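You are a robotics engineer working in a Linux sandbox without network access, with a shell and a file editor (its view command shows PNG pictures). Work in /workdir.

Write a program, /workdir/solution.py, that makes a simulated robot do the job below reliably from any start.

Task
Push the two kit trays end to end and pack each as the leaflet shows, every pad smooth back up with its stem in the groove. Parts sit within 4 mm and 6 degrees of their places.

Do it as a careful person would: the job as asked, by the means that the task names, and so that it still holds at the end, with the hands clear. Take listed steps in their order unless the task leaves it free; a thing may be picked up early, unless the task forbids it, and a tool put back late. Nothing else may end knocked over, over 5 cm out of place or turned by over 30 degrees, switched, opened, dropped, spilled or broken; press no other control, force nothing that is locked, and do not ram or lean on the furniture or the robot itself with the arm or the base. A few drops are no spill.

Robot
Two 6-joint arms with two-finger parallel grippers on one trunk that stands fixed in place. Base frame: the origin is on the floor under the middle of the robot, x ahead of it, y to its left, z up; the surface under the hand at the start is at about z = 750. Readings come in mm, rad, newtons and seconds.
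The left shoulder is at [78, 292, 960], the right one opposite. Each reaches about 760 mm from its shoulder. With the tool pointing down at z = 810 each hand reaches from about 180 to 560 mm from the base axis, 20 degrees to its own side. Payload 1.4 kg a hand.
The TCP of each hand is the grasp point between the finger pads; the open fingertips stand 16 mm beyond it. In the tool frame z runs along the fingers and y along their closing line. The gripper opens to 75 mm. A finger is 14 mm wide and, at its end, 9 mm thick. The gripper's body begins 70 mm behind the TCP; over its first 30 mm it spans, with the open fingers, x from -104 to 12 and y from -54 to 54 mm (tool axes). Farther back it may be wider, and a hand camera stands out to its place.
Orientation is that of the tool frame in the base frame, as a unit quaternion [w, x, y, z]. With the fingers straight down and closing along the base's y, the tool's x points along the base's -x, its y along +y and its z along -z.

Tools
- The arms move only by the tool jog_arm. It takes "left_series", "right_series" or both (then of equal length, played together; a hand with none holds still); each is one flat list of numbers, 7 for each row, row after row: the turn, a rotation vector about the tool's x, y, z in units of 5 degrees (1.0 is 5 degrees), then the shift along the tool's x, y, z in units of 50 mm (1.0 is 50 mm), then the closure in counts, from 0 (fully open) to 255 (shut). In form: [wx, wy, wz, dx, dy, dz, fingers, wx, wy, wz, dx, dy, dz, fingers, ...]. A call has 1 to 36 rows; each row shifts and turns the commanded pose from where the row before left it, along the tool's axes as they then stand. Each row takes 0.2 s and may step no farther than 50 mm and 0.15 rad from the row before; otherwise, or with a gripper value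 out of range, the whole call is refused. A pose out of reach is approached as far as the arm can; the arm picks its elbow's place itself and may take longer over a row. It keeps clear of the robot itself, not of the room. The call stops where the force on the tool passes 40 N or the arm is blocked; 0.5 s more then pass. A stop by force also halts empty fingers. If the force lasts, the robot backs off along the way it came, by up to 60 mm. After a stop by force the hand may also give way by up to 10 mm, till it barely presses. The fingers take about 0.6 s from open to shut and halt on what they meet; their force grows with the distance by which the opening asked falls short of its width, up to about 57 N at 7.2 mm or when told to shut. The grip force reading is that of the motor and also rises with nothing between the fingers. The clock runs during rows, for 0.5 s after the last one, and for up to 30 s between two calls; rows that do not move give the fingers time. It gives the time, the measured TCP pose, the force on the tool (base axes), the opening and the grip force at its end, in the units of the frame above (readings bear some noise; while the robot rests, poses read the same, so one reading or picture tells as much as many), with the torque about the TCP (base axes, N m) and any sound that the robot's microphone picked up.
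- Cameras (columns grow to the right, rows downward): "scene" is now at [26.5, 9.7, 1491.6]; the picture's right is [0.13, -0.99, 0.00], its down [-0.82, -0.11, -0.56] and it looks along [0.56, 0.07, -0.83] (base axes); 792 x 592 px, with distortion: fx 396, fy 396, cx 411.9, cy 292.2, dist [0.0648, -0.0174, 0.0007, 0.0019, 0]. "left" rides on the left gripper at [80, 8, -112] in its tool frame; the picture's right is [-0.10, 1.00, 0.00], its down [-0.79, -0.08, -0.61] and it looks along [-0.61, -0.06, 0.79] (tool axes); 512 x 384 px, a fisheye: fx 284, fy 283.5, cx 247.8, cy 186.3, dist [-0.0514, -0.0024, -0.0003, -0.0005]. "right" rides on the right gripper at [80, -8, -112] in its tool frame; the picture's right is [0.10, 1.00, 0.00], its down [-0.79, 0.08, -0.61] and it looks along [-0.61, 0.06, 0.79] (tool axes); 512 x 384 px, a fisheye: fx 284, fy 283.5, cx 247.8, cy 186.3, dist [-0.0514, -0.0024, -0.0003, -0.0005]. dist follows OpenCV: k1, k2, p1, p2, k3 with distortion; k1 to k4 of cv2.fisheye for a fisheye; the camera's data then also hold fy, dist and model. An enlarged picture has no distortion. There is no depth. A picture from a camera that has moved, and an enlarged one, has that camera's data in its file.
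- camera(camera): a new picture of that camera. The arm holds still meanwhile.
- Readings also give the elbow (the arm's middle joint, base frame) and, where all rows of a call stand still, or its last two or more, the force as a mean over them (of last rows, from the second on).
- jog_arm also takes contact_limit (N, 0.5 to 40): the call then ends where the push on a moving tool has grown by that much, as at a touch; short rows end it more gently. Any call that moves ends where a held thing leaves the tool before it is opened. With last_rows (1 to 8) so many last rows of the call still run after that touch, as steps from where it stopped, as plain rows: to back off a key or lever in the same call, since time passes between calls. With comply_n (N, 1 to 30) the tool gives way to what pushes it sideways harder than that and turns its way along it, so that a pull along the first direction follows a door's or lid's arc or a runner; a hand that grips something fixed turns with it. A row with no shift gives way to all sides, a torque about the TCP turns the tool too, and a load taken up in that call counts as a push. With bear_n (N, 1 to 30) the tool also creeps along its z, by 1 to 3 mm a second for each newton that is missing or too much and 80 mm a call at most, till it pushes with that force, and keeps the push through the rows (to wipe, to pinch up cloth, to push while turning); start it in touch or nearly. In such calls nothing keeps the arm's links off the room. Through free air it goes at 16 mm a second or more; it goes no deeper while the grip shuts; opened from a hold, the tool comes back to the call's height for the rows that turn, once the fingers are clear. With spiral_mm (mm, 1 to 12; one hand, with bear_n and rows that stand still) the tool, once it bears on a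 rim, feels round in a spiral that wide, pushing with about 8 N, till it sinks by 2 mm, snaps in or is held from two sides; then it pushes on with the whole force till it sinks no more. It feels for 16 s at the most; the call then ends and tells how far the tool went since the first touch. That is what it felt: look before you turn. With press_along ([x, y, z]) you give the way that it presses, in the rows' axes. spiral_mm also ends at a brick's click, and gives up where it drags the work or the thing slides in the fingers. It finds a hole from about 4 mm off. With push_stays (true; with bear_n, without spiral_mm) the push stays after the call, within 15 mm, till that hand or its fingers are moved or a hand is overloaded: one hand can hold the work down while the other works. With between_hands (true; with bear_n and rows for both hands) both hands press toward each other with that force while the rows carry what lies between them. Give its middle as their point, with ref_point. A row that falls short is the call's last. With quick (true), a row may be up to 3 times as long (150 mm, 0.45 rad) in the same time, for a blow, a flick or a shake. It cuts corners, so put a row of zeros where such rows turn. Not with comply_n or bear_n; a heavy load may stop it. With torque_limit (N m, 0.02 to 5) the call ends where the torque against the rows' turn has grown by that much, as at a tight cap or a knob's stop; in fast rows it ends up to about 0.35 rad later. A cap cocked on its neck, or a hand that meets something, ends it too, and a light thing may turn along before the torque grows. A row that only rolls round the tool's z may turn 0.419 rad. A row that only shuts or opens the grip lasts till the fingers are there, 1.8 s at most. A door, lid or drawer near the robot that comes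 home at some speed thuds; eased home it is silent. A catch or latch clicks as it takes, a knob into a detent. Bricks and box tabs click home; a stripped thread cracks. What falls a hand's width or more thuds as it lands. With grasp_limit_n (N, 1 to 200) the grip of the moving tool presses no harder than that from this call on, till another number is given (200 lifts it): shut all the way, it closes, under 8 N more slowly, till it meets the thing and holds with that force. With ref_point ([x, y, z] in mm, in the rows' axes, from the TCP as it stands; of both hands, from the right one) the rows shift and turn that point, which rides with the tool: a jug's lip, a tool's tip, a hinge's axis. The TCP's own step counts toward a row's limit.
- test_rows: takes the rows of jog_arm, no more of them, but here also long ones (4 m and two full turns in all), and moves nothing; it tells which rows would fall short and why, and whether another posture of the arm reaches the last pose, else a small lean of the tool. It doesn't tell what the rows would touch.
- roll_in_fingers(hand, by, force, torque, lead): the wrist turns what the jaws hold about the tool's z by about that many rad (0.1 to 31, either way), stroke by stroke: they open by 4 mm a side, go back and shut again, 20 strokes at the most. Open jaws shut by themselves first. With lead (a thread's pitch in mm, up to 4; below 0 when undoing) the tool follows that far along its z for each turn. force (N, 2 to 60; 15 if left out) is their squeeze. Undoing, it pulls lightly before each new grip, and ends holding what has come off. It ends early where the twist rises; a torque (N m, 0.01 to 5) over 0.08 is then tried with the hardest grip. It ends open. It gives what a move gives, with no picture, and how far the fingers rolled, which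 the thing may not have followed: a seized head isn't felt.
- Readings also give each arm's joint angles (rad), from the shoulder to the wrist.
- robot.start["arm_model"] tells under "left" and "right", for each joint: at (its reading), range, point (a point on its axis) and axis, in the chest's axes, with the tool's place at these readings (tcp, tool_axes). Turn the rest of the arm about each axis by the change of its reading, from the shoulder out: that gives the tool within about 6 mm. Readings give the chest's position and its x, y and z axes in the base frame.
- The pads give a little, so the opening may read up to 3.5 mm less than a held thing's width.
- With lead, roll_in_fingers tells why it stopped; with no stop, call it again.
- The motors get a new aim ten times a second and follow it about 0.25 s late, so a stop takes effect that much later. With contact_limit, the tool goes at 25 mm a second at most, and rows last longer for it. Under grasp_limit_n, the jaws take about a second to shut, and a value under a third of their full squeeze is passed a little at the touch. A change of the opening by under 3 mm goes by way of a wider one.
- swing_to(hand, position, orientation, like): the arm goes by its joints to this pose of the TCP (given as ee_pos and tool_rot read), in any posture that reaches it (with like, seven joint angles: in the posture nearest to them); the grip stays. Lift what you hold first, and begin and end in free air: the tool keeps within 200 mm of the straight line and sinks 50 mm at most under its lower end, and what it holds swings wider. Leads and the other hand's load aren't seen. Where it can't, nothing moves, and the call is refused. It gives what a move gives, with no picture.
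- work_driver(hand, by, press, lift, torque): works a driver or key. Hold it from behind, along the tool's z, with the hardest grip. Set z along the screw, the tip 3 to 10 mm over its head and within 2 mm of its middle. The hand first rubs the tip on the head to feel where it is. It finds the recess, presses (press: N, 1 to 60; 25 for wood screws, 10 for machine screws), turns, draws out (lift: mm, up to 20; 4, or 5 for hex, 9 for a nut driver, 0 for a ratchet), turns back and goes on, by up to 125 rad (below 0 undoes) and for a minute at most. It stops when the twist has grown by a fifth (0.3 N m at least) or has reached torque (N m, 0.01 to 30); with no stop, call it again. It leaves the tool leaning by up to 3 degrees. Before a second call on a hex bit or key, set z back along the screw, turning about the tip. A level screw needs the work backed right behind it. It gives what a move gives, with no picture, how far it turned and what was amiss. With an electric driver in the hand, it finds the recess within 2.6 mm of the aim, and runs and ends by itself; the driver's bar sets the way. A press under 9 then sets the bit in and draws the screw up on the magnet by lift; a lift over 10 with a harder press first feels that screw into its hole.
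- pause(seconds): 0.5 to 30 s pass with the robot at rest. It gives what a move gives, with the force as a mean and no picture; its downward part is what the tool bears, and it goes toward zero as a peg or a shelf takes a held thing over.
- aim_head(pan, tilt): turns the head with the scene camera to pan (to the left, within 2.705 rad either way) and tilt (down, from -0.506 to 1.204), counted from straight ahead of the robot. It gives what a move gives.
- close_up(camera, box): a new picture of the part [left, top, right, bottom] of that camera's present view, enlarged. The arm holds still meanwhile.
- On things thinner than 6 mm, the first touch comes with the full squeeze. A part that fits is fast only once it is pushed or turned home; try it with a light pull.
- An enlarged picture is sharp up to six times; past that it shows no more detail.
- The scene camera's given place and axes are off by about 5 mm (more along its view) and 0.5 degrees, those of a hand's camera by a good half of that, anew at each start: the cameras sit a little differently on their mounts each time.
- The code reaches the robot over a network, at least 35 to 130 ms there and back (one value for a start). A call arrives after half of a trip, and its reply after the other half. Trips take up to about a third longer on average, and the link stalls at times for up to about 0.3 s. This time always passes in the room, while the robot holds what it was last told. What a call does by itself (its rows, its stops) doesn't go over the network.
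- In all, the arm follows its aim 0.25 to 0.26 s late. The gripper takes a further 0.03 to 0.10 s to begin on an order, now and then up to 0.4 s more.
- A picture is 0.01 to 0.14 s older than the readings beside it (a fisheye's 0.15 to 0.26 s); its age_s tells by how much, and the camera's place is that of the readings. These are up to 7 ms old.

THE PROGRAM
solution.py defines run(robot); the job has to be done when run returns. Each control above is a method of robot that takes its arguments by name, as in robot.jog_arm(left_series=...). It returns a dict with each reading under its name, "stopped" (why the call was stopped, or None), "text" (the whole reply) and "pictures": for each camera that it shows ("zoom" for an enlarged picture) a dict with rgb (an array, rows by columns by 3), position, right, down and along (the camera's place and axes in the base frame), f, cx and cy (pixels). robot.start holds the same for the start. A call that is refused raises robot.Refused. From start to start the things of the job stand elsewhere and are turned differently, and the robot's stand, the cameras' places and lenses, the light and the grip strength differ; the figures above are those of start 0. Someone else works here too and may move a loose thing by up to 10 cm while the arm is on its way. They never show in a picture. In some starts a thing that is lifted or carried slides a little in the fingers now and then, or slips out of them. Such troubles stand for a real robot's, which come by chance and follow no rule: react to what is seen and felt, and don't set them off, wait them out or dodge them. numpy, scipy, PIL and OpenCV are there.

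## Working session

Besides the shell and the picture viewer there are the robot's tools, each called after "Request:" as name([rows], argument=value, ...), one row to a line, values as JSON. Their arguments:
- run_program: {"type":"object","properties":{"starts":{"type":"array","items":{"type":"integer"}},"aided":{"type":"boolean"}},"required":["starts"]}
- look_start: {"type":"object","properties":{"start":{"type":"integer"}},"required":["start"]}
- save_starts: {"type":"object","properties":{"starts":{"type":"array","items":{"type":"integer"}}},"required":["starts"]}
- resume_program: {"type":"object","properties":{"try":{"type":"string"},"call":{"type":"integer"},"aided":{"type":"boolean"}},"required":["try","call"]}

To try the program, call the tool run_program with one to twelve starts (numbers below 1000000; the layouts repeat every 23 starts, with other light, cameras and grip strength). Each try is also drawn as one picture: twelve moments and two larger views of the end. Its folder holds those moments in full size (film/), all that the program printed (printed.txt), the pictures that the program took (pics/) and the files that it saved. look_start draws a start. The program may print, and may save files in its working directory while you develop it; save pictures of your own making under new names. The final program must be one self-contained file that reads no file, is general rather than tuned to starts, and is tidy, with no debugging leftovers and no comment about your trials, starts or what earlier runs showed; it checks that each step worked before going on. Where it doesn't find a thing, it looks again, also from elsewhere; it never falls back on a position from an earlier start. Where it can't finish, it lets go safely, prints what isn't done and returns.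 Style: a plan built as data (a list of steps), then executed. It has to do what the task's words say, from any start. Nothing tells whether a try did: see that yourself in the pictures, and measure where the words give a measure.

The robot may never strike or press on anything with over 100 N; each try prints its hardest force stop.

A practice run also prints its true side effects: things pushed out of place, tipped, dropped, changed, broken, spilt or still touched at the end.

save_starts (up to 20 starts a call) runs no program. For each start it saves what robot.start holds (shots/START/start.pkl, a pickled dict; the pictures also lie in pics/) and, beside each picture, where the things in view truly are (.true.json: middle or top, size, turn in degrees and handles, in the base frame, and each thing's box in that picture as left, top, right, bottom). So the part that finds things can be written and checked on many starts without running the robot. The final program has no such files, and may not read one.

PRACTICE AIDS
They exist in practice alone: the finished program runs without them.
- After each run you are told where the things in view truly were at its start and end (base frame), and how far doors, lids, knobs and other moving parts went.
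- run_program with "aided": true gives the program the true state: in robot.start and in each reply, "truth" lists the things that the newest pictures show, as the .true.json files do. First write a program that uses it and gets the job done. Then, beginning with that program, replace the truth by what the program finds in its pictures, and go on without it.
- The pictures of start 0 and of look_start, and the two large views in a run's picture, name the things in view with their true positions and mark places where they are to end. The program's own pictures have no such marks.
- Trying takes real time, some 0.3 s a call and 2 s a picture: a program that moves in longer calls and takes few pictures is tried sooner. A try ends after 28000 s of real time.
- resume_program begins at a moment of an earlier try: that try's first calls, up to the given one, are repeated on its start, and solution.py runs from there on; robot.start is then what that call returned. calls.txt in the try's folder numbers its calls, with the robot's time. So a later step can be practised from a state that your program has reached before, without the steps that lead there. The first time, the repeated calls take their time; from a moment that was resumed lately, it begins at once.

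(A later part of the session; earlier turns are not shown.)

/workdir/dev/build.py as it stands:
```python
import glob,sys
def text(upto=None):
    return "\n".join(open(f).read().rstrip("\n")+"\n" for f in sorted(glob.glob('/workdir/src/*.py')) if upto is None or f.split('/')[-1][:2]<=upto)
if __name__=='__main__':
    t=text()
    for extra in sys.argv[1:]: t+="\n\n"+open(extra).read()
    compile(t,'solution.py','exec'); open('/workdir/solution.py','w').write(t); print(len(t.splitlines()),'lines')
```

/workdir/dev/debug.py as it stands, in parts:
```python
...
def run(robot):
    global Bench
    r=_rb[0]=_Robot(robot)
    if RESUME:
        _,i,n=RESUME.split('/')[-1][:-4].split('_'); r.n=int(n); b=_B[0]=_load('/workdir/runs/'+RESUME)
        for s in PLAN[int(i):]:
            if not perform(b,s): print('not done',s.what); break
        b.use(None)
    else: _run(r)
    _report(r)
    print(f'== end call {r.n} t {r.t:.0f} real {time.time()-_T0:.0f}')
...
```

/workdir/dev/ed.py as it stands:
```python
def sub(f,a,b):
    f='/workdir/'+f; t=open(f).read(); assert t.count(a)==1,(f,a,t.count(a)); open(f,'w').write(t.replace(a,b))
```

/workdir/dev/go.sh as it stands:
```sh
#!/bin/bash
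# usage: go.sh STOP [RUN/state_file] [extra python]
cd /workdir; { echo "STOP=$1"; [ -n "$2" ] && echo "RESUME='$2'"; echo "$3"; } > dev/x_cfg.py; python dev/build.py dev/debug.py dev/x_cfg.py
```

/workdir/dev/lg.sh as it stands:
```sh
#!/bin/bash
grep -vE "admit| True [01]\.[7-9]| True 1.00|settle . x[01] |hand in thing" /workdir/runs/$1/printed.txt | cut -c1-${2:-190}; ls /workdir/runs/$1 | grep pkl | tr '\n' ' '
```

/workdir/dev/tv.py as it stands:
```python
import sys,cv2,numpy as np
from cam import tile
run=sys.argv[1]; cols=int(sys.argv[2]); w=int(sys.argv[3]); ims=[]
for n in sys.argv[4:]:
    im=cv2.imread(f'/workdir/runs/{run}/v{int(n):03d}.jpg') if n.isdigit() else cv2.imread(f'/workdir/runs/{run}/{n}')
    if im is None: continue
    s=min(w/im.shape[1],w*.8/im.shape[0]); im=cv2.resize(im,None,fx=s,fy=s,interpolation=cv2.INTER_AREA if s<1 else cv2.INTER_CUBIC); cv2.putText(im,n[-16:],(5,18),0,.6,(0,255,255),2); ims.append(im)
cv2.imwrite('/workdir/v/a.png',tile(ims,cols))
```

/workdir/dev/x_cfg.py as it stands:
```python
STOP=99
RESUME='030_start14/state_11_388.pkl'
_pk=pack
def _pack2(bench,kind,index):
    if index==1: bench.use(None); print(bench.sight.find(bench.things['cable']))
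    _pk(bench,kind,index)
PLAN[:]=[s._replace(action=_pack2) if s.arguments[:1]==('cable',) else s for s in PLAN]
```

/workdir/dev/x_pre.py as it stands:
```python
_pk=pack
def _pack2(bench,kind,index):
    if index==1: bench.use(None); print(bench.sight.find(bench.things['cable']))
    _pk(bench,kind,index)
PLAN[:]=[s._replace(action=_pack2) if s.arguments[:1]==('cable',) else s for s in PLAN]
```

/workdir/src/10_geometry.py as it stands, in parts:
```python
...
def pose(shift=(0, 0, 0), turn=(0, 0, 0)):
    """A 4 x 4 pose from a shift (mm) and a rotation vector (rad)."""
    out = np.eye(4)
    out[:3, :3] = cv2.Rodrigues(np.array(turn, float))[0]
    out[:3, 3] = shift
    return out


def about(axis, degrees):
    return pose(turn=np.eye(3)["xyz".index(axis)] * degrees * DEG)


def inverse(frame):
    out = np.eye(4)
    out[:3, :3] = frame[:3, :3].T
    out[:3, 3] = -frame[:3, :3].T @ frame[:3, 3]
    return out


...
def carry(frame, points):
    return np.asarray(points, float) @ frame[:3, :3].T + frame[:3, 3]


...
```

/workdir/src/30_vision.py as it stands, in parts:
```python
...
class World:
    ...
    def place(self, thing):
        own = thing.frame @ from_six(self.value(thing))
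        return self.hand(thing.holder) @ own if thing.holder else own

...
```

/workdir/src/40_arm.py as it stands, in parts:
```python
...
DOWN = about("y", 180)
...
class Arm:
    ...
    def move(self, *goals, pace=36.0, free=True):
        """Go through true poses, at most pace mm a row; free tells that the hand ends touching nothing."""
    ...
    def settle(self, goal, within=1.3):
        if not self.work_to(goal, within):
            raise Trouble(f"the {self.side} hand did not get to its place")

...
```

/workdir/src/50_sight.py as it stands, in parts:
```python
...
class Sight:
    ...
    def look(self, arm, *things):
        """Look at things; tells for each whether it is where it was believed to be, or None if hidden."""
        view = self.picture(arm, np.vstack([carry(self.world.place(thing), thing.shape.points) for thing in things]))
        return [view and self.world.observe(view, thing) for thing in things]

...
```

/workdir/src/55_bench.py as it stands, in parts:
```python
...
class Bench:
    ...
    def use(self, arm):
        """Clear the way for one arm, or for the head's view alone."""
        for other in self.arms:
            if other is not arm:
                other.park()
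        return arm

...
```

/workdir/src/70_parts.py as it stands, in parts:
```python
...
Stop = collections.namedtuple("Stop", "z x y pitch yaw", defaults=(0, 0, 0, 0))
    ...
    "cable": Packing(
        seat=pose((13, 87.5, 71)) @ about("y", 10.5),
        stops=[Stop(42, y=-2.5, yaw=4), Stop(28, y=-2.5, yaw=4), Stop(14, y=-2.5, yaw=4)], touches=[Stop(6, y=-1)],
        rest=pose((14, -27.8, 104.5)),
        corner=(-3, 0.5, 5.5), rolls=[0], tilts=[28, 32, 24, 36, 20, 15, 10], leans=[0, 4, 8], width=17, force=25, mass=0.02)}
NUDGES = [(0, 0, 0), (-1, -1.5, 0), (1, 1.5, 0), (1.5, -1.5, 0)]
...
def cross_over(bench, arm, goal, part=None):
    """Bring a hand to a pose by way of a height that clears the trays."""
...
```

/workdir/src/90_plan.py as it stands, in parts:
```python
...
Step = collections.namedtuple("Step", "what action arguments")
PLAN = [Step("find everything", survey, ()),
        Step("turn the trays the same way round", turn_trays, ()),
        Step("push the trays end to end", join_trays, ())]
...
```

View /workdir/v/a.png

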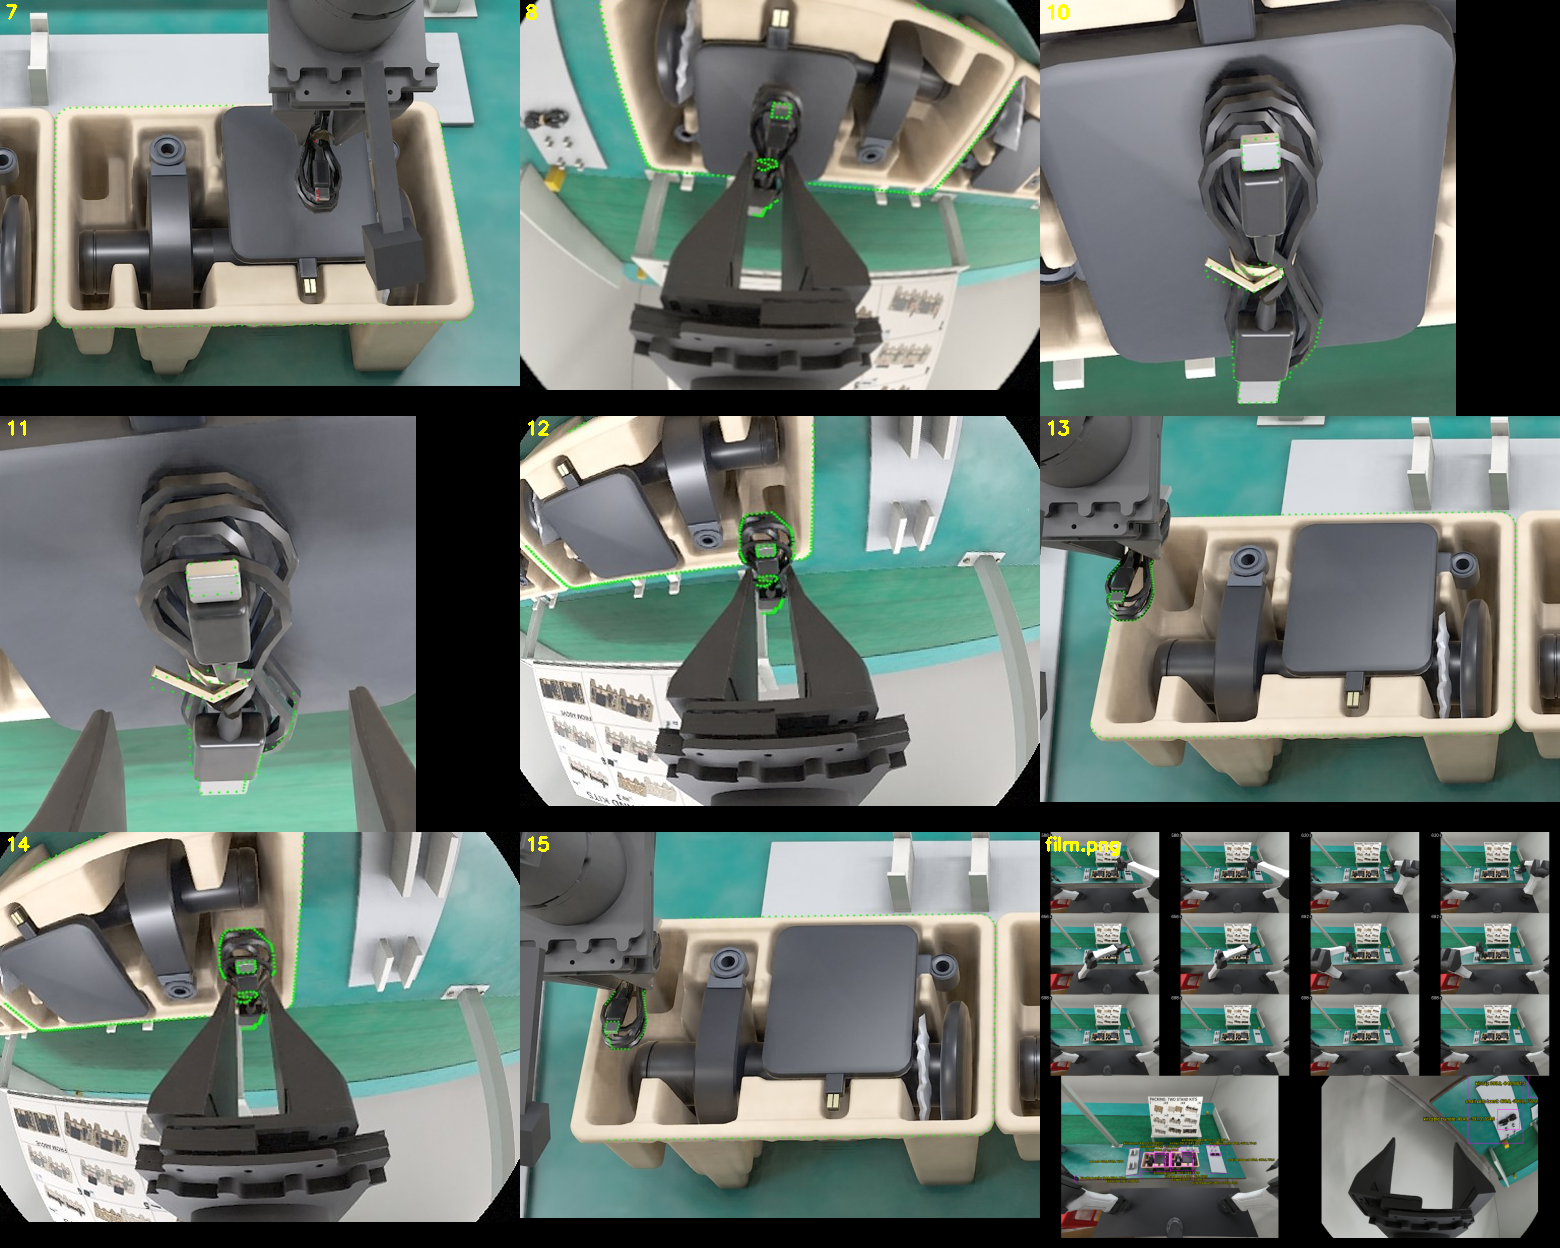

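```bash
cd /workdir; cat > dev/x_probe2.py <<'E'
def probe(bench):
    arm=bench.use(bench.left); tray=bench.trays[1]; world=bench.world
    def at(x,y,z,tilt=18): return bench.place(tray)@pose((x,y,z))@about('y',-tilt)@DOWN@pose((-7,0,-16))
    arm.closure=255
    cross_over(bench,arm,at(10,88,150)); bench.sight.look(arm,arm.fingers,tray); bench.sight.look(None,tray,arm.fingers)
    arm.settle(at(10,88,112),2); bench.sight.look(arm,tray); bench.sight.look(None,tray,arm.fingers)
    for gap,x,y in ((0,10,88),(0,10,80),(0,10,76),(0,10,72),(0,10,96),(0,10,99),(16,10,88),(16,10,85),(16,10,82),(16,0,85),(16,-10,85)):
        arm.closure=255*(1-gap/75); arm.settle(at(x,y,108)); f=copy.deepcopy(arm.friction); zs=[]
        for z in (96,88,80,72):
            arm.move(at(x,y,z),pace=8,free=False); c=carry(inverse(bench.place(tray))@arm.hand,(7,0,16)); zs.append(np.round(c,1).tolist())
            if c[2]>z+12: break
        print('PROBE',gap,x,y,zs,arm.force); arm.friction=f; arm.move(at(x,y,108),free=False)
    bench.sight.look(None,tray)
PLAN[11:]=[Step('probe',probe,())]
E
dev/go.sh 99 030_start14/state_11_388.pkl "$(cat dev/x_probe2.py)"
```

```text
1622 lines
```

Request:
resume_program(try="030_start14", call=388, aided=true)

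```text
start 14: the program ran to its end; ended at 691 s after 79 calls; force stops 0; side effects: none; picture: runs/036_start14/film.png
truly, at the start (base frame, mm): kit post middle [568.0, 99.0, 804.0], turned 0.0 degrees; kit link arm middle [341.0, -391.0, 764.0], turned -90.0 degrees; kit charging pad middle [367.0, 382.0, 788.0], turned -79.0 degrees; kit screw pouch middle [546.0, -399.0, 771.0], turned -92.0 degrees; kit cable bundle middle [439.0, -395.0, 764.0], turned -94.0 degrees; kit tray middle [397.0, -136.0, 801.0], turned -80.0 degrees; kit post middle [568.0, -146.0, 804.0], turned 0.0 degrees; kit link arm middle [389.0, -393.0, 764.0], turned -93.0 degrees; kit charging pad middle [511.0, 402.0, 788.0], turned -84.0 degrees; kit screw pouch middle [596.0, -401.0, 771.0], turned -92.0 degrees; kit cable bundle middle [495.0, -397.0, 764.0], turned -91.0 degrees; kit tray middle [401.0, 154.0, 801.0], turned 90.0 degrees; post rest middle [558.0, -25.0, 775.0], turned -90.0 degrees; pad rest middle [439.0, 392.0, 767.0], turned -82.0 degrees; small parts board middle [461.0, -396.0, 759.0], turned -92.0 degrees; leaflet middle [718.0, -10.0, 1017.0], turned -91.0 degrees
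truly, at the end (base frame, mm): kit post middle [389.0, 151.0, 805.0], turned -1.0 degrees; kit link arm middle [441.0, -123.0, 832.0], turned -89.0 degrees; kit charging pad middle [395.0, 124.0, 849.0], turned -90.0 degrees; kit screw pouch middle [361.0, 77.0, 836.0], turned 0.0 degrees; kit cable bundle middle [438.0, -395.0, 764.0], turned -94.0 degrees; kit tray middle [394.0, -84.0, 801.0], turned -89.0 degrees; kit post middle [393.0, -79.0, 805.0], turned 0.0 degrees; kit link arm middle [436.0, 112.0, 832.0], turned -90.0 degrees; kit charging pad middle [400.0, -111.0, 852.0], turned -89.0 degrees; kit screw pouch middle [369.0, -158.0, 835.0], turned -5.0 degrees; kit cable bundle middle [494.0, -397.0, 764.0], turned -91.0 degrees; kit tray middle [390.0, 151.0, 801.0], turned -89.0 degrees; pad rest middle [439.0, 392.0, 767.0], turned -82.0 degrees; small parts board middle [460.0, -396.0, 759.0], turned -92.0 degrees
-0.1, 0.0, 0.1]
  v4 s tray 1: True 0.69/0.80 L560 d=[-0.0, 0.0, -0.0, -0.0, -0.0, 0.0]
  v4 s left hand: None 0.58 L38 d=[0.4, 0.2, 0.1, 0.0, -0.0, -0.0]
  settle l x2 [-0.3, 0.3, -0.7, -0.1, -0.0, 0.1]
PROBE 0 10 88 [[9.8, 87.9, 95.7], [10.0, 88.2, 89.3], [9.4, 89.0, 79.9], [10.0, 88.2, 73.6]] [ 0.9 -0.6  1.2]
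  settle l x2 [-0.4, 0.3, -0.6, -0.0, 0.0, 0.0]
PROBE 0 10 80 [[10.0, 78.6, 95.3], [11.7, 80.1, 87.6], [11.9, 78.9, 87.1], [12.4, 79.8, 86.4]] [ 0.2 -1.1 13.3]
  settle l x2 [0.8, 0.3, 0.4, 0.0, 0.1, 0.3]
PROBE 0 10 76 [[11.8, 75.9, 99.8], [12.0, 76.0, 99.0], [12.0, 76.1, 98.5]] [-0.2 -0.5 14.9]
  settle l x1 [1.0, 0.4, -0.3, 0.1, -0.2, 0.3]
PROBE 0 10 72 [[11.7, 72.9, 100.1], [11.6, 72.1, 98.8], [11.9, 72.1, 98.5]] [-0.4  1.5 16.4]
  settle l x1 [0.1, -0.2, 1.7, 0.2, -0.2, -0.1]
PROBE 0 10 96 [[9.5, 96.3, 93.7], [10.4, 97.1, 89.3], [9.1, 95.4, 78.2], [9.4, 96.5, 74.3]] [-0.5  1.3  6.6]
  settle l x2 [-0.8, -0.1, -0.8, -0.1, 0.2, -0.0]
PROBE 0 10 99 [[9.2, 99.2, 99.4], [9.6, 98.8, 98.8], [9.7, 99.1, 98.3]] [-1.   0.3 16.9]
  settle l x1 [1.0, 0.0, -1.1, 0.1, 0.2, 0.0]
PROBE 16 10 88 [[11.0, 87.2, 99.5], [11.6, 88.5, 98.9], [11.4, 87.2, 98.4]] [-1.1  1.1 15.1]
  settle l x2 [-0.2, 0.8, -0.8, 0.1, -0.1, -0.1]
PROBE 16 10 85 [[12.0, 85.3, 99.5], [12.4, 84.6, 98.9], [12.3, 84.9, 98.3]] [-0.2  2.4 15.5]
  settle l x2 [0.5, -0.1, -0.5, -0.1, -0.0, 0.1]
PROBE 16 10 82 [[8.6, 81.8, 99.1], [9.5, 82.5, 98.1], [9.6, 81.1, 97.2]] [-2.3  1.5 16. ]
  settle l x1 [1.0, -0.5, -0.7, -0.0, 0.1, 0.2]
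PROBE 16 0 85 [[-2.6, 85.4, 93.7], [-2.3, 85.5, 87.2], [-3.0, 85.7, 83.1], [-2.0, 85.5, 82.0]] [-0.5  1.2  8.9]
  settle l x2 [-0.6, -0.5, 1.1, 0.1, -0.1, 0.1]
PROBE 16 -10 85 [[-11.0, 86.7, 94.0], [-11.4, 85.3, 86.0], [-10.9, 85.5, 80.1], [-10.4, 85.4, 79.0]] [-0.8  0.8 10.5]
  v5 s tray 1: True 0.83 L540 d=[-0.0, 0.0, -0.0, -0.0, -0.0, 0.0]
 TRUE post tray 151.0 [-1.  0. 55.] yaw -2.0 tilt 90 z [  7. 102.]
 TRUE link arm tray -84.0 [ 46.3 -39.8  82. ] yaw -90.0 tilt 0 z [73. 90.]
 TRUE charging pad tray 151.0 [  4.5 -27.1  99. ] yaw -91.0 tilt 0 z [ 95. 103.]
 TRUE screw pouch tray 151.0 [-30.3 -73.5  86. ] yaw -1.0 tilt 90 z [ 51. 121.]
 TRUE post tray -84.0 [-0.9  5.  55. ] yaw -1.0 tilt 90 z [  7. 102.]
 TRUE link arm tray 151.0 [ 45.3 -39.8  82. ] yaw -91.0 tilt 0 z [74. 90.]
 TRUE charging pad tray -84.0 [  5.5 -27.1 102. ] yaw -90.0 tilt 4 z [ 94. 110.]
 TRUE screw pouch tray -84.0 [-26.3 -73.6  85. ] yaw -6.0 tilt 93 z [ 56. 114.]
== end call 467 t 691 real 174
```

```bash
cd /workdir; grep -E "PROBE|  v[0-9]|TROUBLE|Error" runs/036_start14/printed.txt
```

```text
  v1 l left hand: None 0.38 L112 d=[-0.3, 0.4, -0.2, 0.0, 0.0, 0.0]
  v1 l tray 1: True 0.97 L468 d=[0.1, -0.4, -1.4, 0.0, 0.0, 0.1]
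  v2 s tray 1: True 0.60/0.84 L692 d=[0.0, 0.0, -0.1, -0.0, -0.0, 0.0]
  v2 s left hand: None 0.57 L42 d=[0.7, 0.3, 0.1, 0.0, -0.1, -0.0]
  v3 l tray 1: True 0.80/0.81 L440 d=[0.5, 0.7, 0.2, -0.1, 0.0, 0.1]
  v4 s tray 1: True 0.69/0.80 L560 d=[-0.0, 0.0, -0.0, -0.0, -0.0, 0.0]
  v4 s left hand: None 0.58 L38 d=[0.4, 0.2, 0.1, 0.0, -0.0, -0.0]
PROBE 0 10 88 [[9.8, 87.9, 95.7], [10.0, 88.2, 89.3], [9.4, 89.0, 79.9], [10.0, 88.2, 73.6]] [ 0.9 -0.6  1.2]
PROBE 0 10 80 [[10.0, 78.6, 95.3], [11.7, 80.1, 87.6], [11.9, 78.9, 87.1], [12.4, 79.8, 86.4]] [ 0.2 -1.1 13.3]
PROBE 0 10 76 [[11.8, 75.9, 99.8], [12.0, 76.0, 99.0], [12.0, 76.1, 98.5]] [-0.2 -0.5 14.9]
PROBE 0 10 72 [[11.7, 72.9, 100.1], [11.6, 72.1, 98.8], [11.9, 72.1, 98.5]] [-0.4  1.5 16.4]
PROBE 0 10 96 [[9.5, 96.3, 93.7], [10.4, 97.1, 89.3], [9.1, 95.4, 78.2], [9.4, 96.5, 74.3]] [-0.5  1.3  6.6]
PROBE 0 10 99 [[9.2, 99.2, 99.4], [9.6, 98.8, 98.8], [9.7, 99.1, 98.3]] [-1.   0.3 16.9]
PROBE 16 10 88 [[11.0, 87.2, 99.5], [11.6, 88.5, 98.9], [11.4, 87.2, 98.4]] [-1.1  1.1 15.1]
PROBE 16 10 85 [[12.0, 85.3, 99.5], [12.4, 84.6, 98.9], [12.3, 84.9, 98.3]] [-0.2  2.4 15.5]
PROBE 16 10 82 [[8.6, 81.8, 99.1], [9.5, 82.5, 98.1], [9.6, 81.1, 97.2]] [-2.3  1.5 16. ]
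PROBE 16 0 85 [[-2.6, 85.4, 93.7], [-2.3, 85.5, 87.2], [-3.0, 85.7, 83.1], [-2.0, 85.5, 82.0]] [-0.5  1.2  8.9]
PROBE 16 -10 85 [[-11.0, 86.7, 94.0], [-11.4, 85.3, 86.0], [-10.9, 85.5, 80.1], [-10.4, 85.4, 79.0]] [-0.8  0.8 10.5]
  v5 s tray 1: True 0.83 L540 d=[-0.0, 0.0, -0.0, -0.0, -0.0, 0.0]
```

```bash
cd /workdir
cd dev && python - <<'E'
from ed import sub
sub('src/70_parts.py','''        seat=pose((13, 87.5, 71)) @ about("y", 10.5),
        stops=[Stop(42, y=-2.5, yaw=4), Stop(28, y=-2.5, yaw=4), Stop(14, y=-2.5, yaw=4)], touches=[Stop(6, y=-1)],
        rest=pose((14, -27.8, 104.5)),
        corner=(-3, 0.5, 5.5), rolls=[0], tilts=[28, 32, 24, 36, 20, 15, 10], leans''','''        seat=pose((13, 88, 71)) @ about("y", 10.5),
        stops=[Stop(46), Stop(31)], touches=[Stop(26)], rest=pose((14, -27.8, 104.5)),
        corner=(-3, 0.5, 3.5), rolls=[0], tilts=[20, 25, 15, 30, 10, 35], leans''')
sub('dev/debug.py',"        b.use(None)\n","        try: b.use(None)\n        except Trouble as e: print(e)\n")
E
cd /workdir; dev/go.sh 99 030_start14/state_11_388.pkl "$(cat dev/x_pre.py)"
```

```text
1613 lines
```

Request:
resume_program(try="030_start14", call=388, aided=true)

```text
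start 14: the program ran to its end; ended at 670 s after 43 calls; force stops 0; side effects: none; picture: runs/037_start14/film.png
truly, at the start (base frame, mm): kit post middle [568.0, 99.0, 804.0], turned 0.0 degrees; kit link arm middle [341.0, -391.0, 764.0], turned -90.0 degrees; kit charging pad middle [367.0, 382.0, 788.0], turned -79.0 degrees; kit screw pouch middle [546.0, -399.0, 771.0], turned -92.0 degrees; kit cable bundle middle [439.0, -395.0, 764.0], turned -94.0 degrees; kit tray middle [397.0, -136.0, 801.0], turned -80.0 degrees; kit post middle [568.0, -146.0, 804.0], turned 0.0 degrees; kit link arm middle [389.0, -393.0, 764.0], turned -93.0 degrees; kit charging pad middle [511.0, 402.0, 788.0], turned -84.0 degrees; kit screw pouch middle [596.0, -401.0, 771.0], turned -92.0 degrees; kit cable bundle middle [495.0, -397.0, 764.0], turned -91.0 degrees; kit tray middle [401.0, 154.0, 801.0], turned 90.0 degrees; post rest middle [558.0, -25.0, 775.0], turned -90.0 degrees; pad rest middle [439.0, 392.0, 767.0], turned -82.0 degrees; small parts board middle [461.0, -396.0, 759.0], turned -92.0 degrees; leaflet middle [718.0, -10.0, 1017.0], turned -91.0 degrees
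truly, at the end (base frame, mm): kit post middle [389.0, 151.0, 805.0], turned -1.0 degrees; kit link arm middle [441.0, -123.0, 832.0], turned -89.0 degrees; kit charging pad middle [396.0, 124.0, 849.0], turned -90.0 degrees; kit screw pouch middle [365.0, 75.0, 836.0], turned 1.0 degrees; kit cable bundle middle [389.0, -105.0, 864.0], turned -24.0 degrees; kit tray middle [394.0, -84.0, 801.0], turned -89.0 degrees; kit post middle [393.0, -79.0, 805.0], turned 0.0 degrees; kit link arm middle [436.0, 112.0, 832.0], turned -91.0 degrees; kit charging pad middle [401.0, -111.0, 852.0], turned -89.0 degrees; kit screw pouch middle [369.0, -158.0, 835.0], turned -5.0 degrees; kit cable bundle middle [494.0, -397.0, 764.0], turned -91.0 degrees; kit tray middle [391.0, 151.0, 801.0], turned -89.0 degrees; pad rest middle [439.0, 392.0, 767.0], turned -82.0 degrees; small parts board middle [460.0, -396.0, 759.0], turned -92.0 degrees
 [ 15.9 -31.9 150.6] minus truth [ 3.4 -0.7 -1.4] yaw -1.0 tilt 0 z [143. 161.]
  settle r x2 [0.8, -0.3, -0.8, 0.0, -0.2, -0.1]
  v8 r cable 1: True 0.75 L96 d=[0.0, -0.0, 0.0, 0.0, -0.0, 0.1]
  v8 r tray 2: True 0.71/0.68 L476 d=[0.5, -0.4, -0.2, -0.0, 0.0, -0.1]
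  v9 s cable 1: None 0.00 L0 d=[0.0, 0.0, 0.0, 0.0, 0.0, 0.0]
  v9 s tray 2: True 0.76/0.92 L608 d=[0.1, 0.0, -0.0, 0.0, -0.0, 0.0]
    belief [ 17.8 -25.9 128.8] minus truth [ 4.2 -1.7 -0.2] yaw -1.0 tilt 0 z [121. 138.]
  settle r x0 [0.3, 0.1, -0.2, 0.1, -0.2, 0.1]
  settle r x1 [0.8, 0.2, 0.3, 0.1, -0.3, 0.0]
  press r x3 [1.1, 0.9, 2.6, 0.1, -0.5, 0.2] F [0.4 0.1 3.2]
  release at [1.3, 0.9, 2.6, 0.1, -0.5, 0.2] F [0.4 0.1 3.2] lead [ 3.9 20.6 14.  -8.4 -8.  -0.5] bias [ 5.8 -1.1  2.9 -3.1  1.4  0.3]
  open 21: gap 21.1 force 0.0 hand moved [-2.1, -1.1, -7.5, -0.4, 0.9, 0.0]
 pick cable 1 left room 25 at [410.4, -114.3, 854.1, 0.0, 0.2, -0.5] grip [-6.4, 0.5, 20.6, 0.0, -35.0, 0.0]
  MOVED call 418 kit cable bundle [ 408. -108.  879.] -> [ 408. -109.  865.] yaw 2.0 tilt 4 z [854.0, 877.0]
  v10 l cable 1: True 0.77 L154 d=[3.3, 2.4, 5.1, -0.8, -4.5, 1.8]
  v11 l cable 1: True 0.57/0.62 L160 d=[-0.2, 1.7, 1.0, -0.2, 0.1, 0.2]
  settle l x3 [0.5, 0.1, 1.3, 0.1, 0.1, 0.1]
  settle l x2 [0.4, -0.5, 0.5, -0.2, -0.0, -0.2]
  open 0: gap 18.1 force 21.3 hand moved [-0.8, 1.2, -2.7, 0.5, 0.4, 0.0]
  STOPPED stopped in row 4 (left hand): the held thing left the tool; the commanded pose is now the measured one
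TROUBLE the left arm was stopped (stopped in row 4 (left hand): the held thing left the tool; the commanded pose is now the measured one)
not done pack a cable into the left tray
  MOVED call 429 kit cable bundle [ 408. -109.  865.] -> [ 389. -105.  864.] yaw -24.0 tilt 4 z [852.0, 875.0]
 TRUE post tray 151.0 [-2.  0. 55.] yaw -2.0 tilt 90 z [  7. 102.]
 TRUE link arm tray -84.0 [ 46.3 -39.8  82. ] yaw -90.0 tilt 0 z [73. 90.]
 TRUE charging pad tray 151.0 [  4.5 -27.1  99. ] yaw -91.0 tilt 0 z [ 95. 103.]
 TRUE screw pouch tray 151.0 [-27.3 -75.5  86. ] yaw 0.0 tilt 89 z [ 54. 117.]
 TRUE cable bundle tray -84.0 [ -5.4 -20.9 114. ] yaw -25.0 tilt 4 z [102. 125.]
 TRUE post tray -84.0 [-0.9  5.  55. ] yaw -1.0 tilt 90 z [  7. 102.]
 TRUE link arm tray 151.0 [ 44.3 -39.8  82. ] yaw -92.0 tilt 0 z [73. 90.]
 TRUE charging pad tray -84.0 [  6.5 -27.1 102. ] yaw -90.0 tilt 4 z [ 94. 110.]
 TRUE screw pouch tray -84.0 [-26.3 -73.6  85. ] yaw -6.0 tilt 92 z [ 55. 114.]
== end call 431 t 670 real 94
```

```bash
cd /workdir; dev/lg.sh 037_start14; cd dev; python tv.py 037_start14 2 780 end_L.jpg end_R.jpg
```

```text
== 11 pack a cable into the left tray call 388 t 0 real 0
[]
 pick cable 1 right room 23 at [438.2, -398.8, 756.0, 0.2, -0.4, -94.2] grip [-1.9, 0.5, 20.9, 0.0, -20.0, 0.0]
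  v5 r cable 1: True 0.69/0.77 L306 d=[1.1, -0.9, 1.2, -0.1, 0.2, -0.2]
  settle r x2 [-0.2, -0.7, -0.9, 0.1, 0.1, 0.0]
  open 0: gap 17.2 force 22.1 hand moved [1.4, -0.3, 0.5, -0.1, -0.1, 0.0]
  lifted gap 17.2 F [ 2.9 -0.3 -3.4] lead [  2.3 -20.9   5.4  -1.1  -3.4  -2.5] bias [ 6.1 -4.9  8.6 -6.1  3.6  1.9] band [ 3.6 14.4  5.7  6.2  7.   4.8]
  v6 r cable 1: True 0.68/0.66 L100 d=[0.4, -0.1, 0.3, -0.1, -0.6, 0.1]
  v7 s cable 1: None 0.00 L0 d=[0.0, 0.0, 0.0, 0.0, 0.0, 0.0]
    belief [ 15.9 -31.9 150.6] minus truth [ 3.4 -0.7 -1.4] yaw -1.0 tilt 0 z [143. 161.]
  settle r x2 [0.8, -0.3, -0.8, 0.0, -0.2, -0.1]
  v9 s cable 1: None 0.00 L0 d=[0.0, 0.0, 0.0, 0.0, 0.0, 0.0]
    belief [ 17.8 -25.9 128.8] minus truth [ 4.2 -1.7 -0.2] yaw -1.0 tilt 0 z [121. 138.]
  press r x3 [1.1, 0.9, 2.6, 0.1, -0.5, 0.2] F [0.4 0.1 3.2]
  release at [1.3, 0.9, 2.6, 0.1, -0.5, 0.2] F [0.4 0.1 3.2] lead [ 3.9 20.6 14.  -8.4 -8.  -0.5] bias [ 5.8 -1.1  2.9 -3.1  1.4  0.3]
  open 21: gap 21.1 force 0.0 hand moved [-2.1, -1.1, -7.5, -0.4, 0.9, 0.0]
 pick cable 1 left room 25 at [410.4, -114.3, 854.1, 0.0, 0.2, -0.5] grip [-6.4, 0.5, 20.6, 0.0, -35.0, 0.0]
  MOVED call 418 kit cable bundle [ 408. -108.  879.] -> [ 408. -109.  865.] yaw 2.0 tilt 4 z [854.0, 877.0]
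  v11 l cable 1: True 0.57/0.62 L160 d=[-0.2, 1.7, 1.0, -0.2, 0.1, 0.2]
  settle l x3 [0.5, 0.1, 1.3, 0.1, 0.1, 0.1]
  settle l x2 [0.4, -0.5, 0.5, -0.2, -0.0, -0.2]
  open 0: gap 18.1 force 21.3 hand moved [-0.8, 1.2, -2.7, 0.5, 0.4, 0.0]
  STOPPED stopped in row 4 (left hand): the held thing left the tool; the commanded pose is now the measured one
TROUBLE the left arm was stopped (stopped in row 4 (left hand): the held thing left the tool; the commanded pose is now the measured one)
not done pack a cable into the left tray
  MOVED call 429 kit cable bundle [ 408. -109.  865.] -> [ 389. -105.  864.] yaw -24.0 tilt 4 z [852.0, 875.0]
 TRUE post tray 151.0 [-2.  0. 55.] yaw -2.0 tilt 90 z [  7. 102.]
 TRUE link arm tray -84.0 [ 46.3 -39.8  82. ] yaw -90.0 tilt 0 z [73. 90.]
 TRUE charging pad tray 151.0 [  4.5 -27.1  99. ] yaw -91.0 tilt 0 z [ 95. 103.]
 TRUE screw pouch tray 151.0 [-27.3 -75.5  86. ] yaw 0.0 tilt 89 z [ 54. 117.]
 TRUE cable bundle tray -84.0 [ -5.4 -20.9 114. ] yaw -25.0 tilt 4 z [102. 125.]
 TRUE post tray -84.0 [-0.9  5.  55. ] yaw -1.0 tilt 90 z [  7. 102.]
 TRUE link arm tray 151.0 [ 44.3 -39.8  82. ] yaw -92.0 tilt 0 z [73. 90.]
 TRUE charging pad tray -84.0 [  6.5 -27.1 102. ] yaw -90.0 tilt 4 z [ 94. 110.]
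 TRUE screw pouch tray -84.0 [-26.3 -73.6  85. ] yaw -6.0 tilt 92 z [ 55. 114.]
== end call 431 t 670 real 94
state_11_388.pkl 
```

```bash
cd /workdir; dev/go.sh 99 "" "RETRY=True"
```

```text
1608 lines
```

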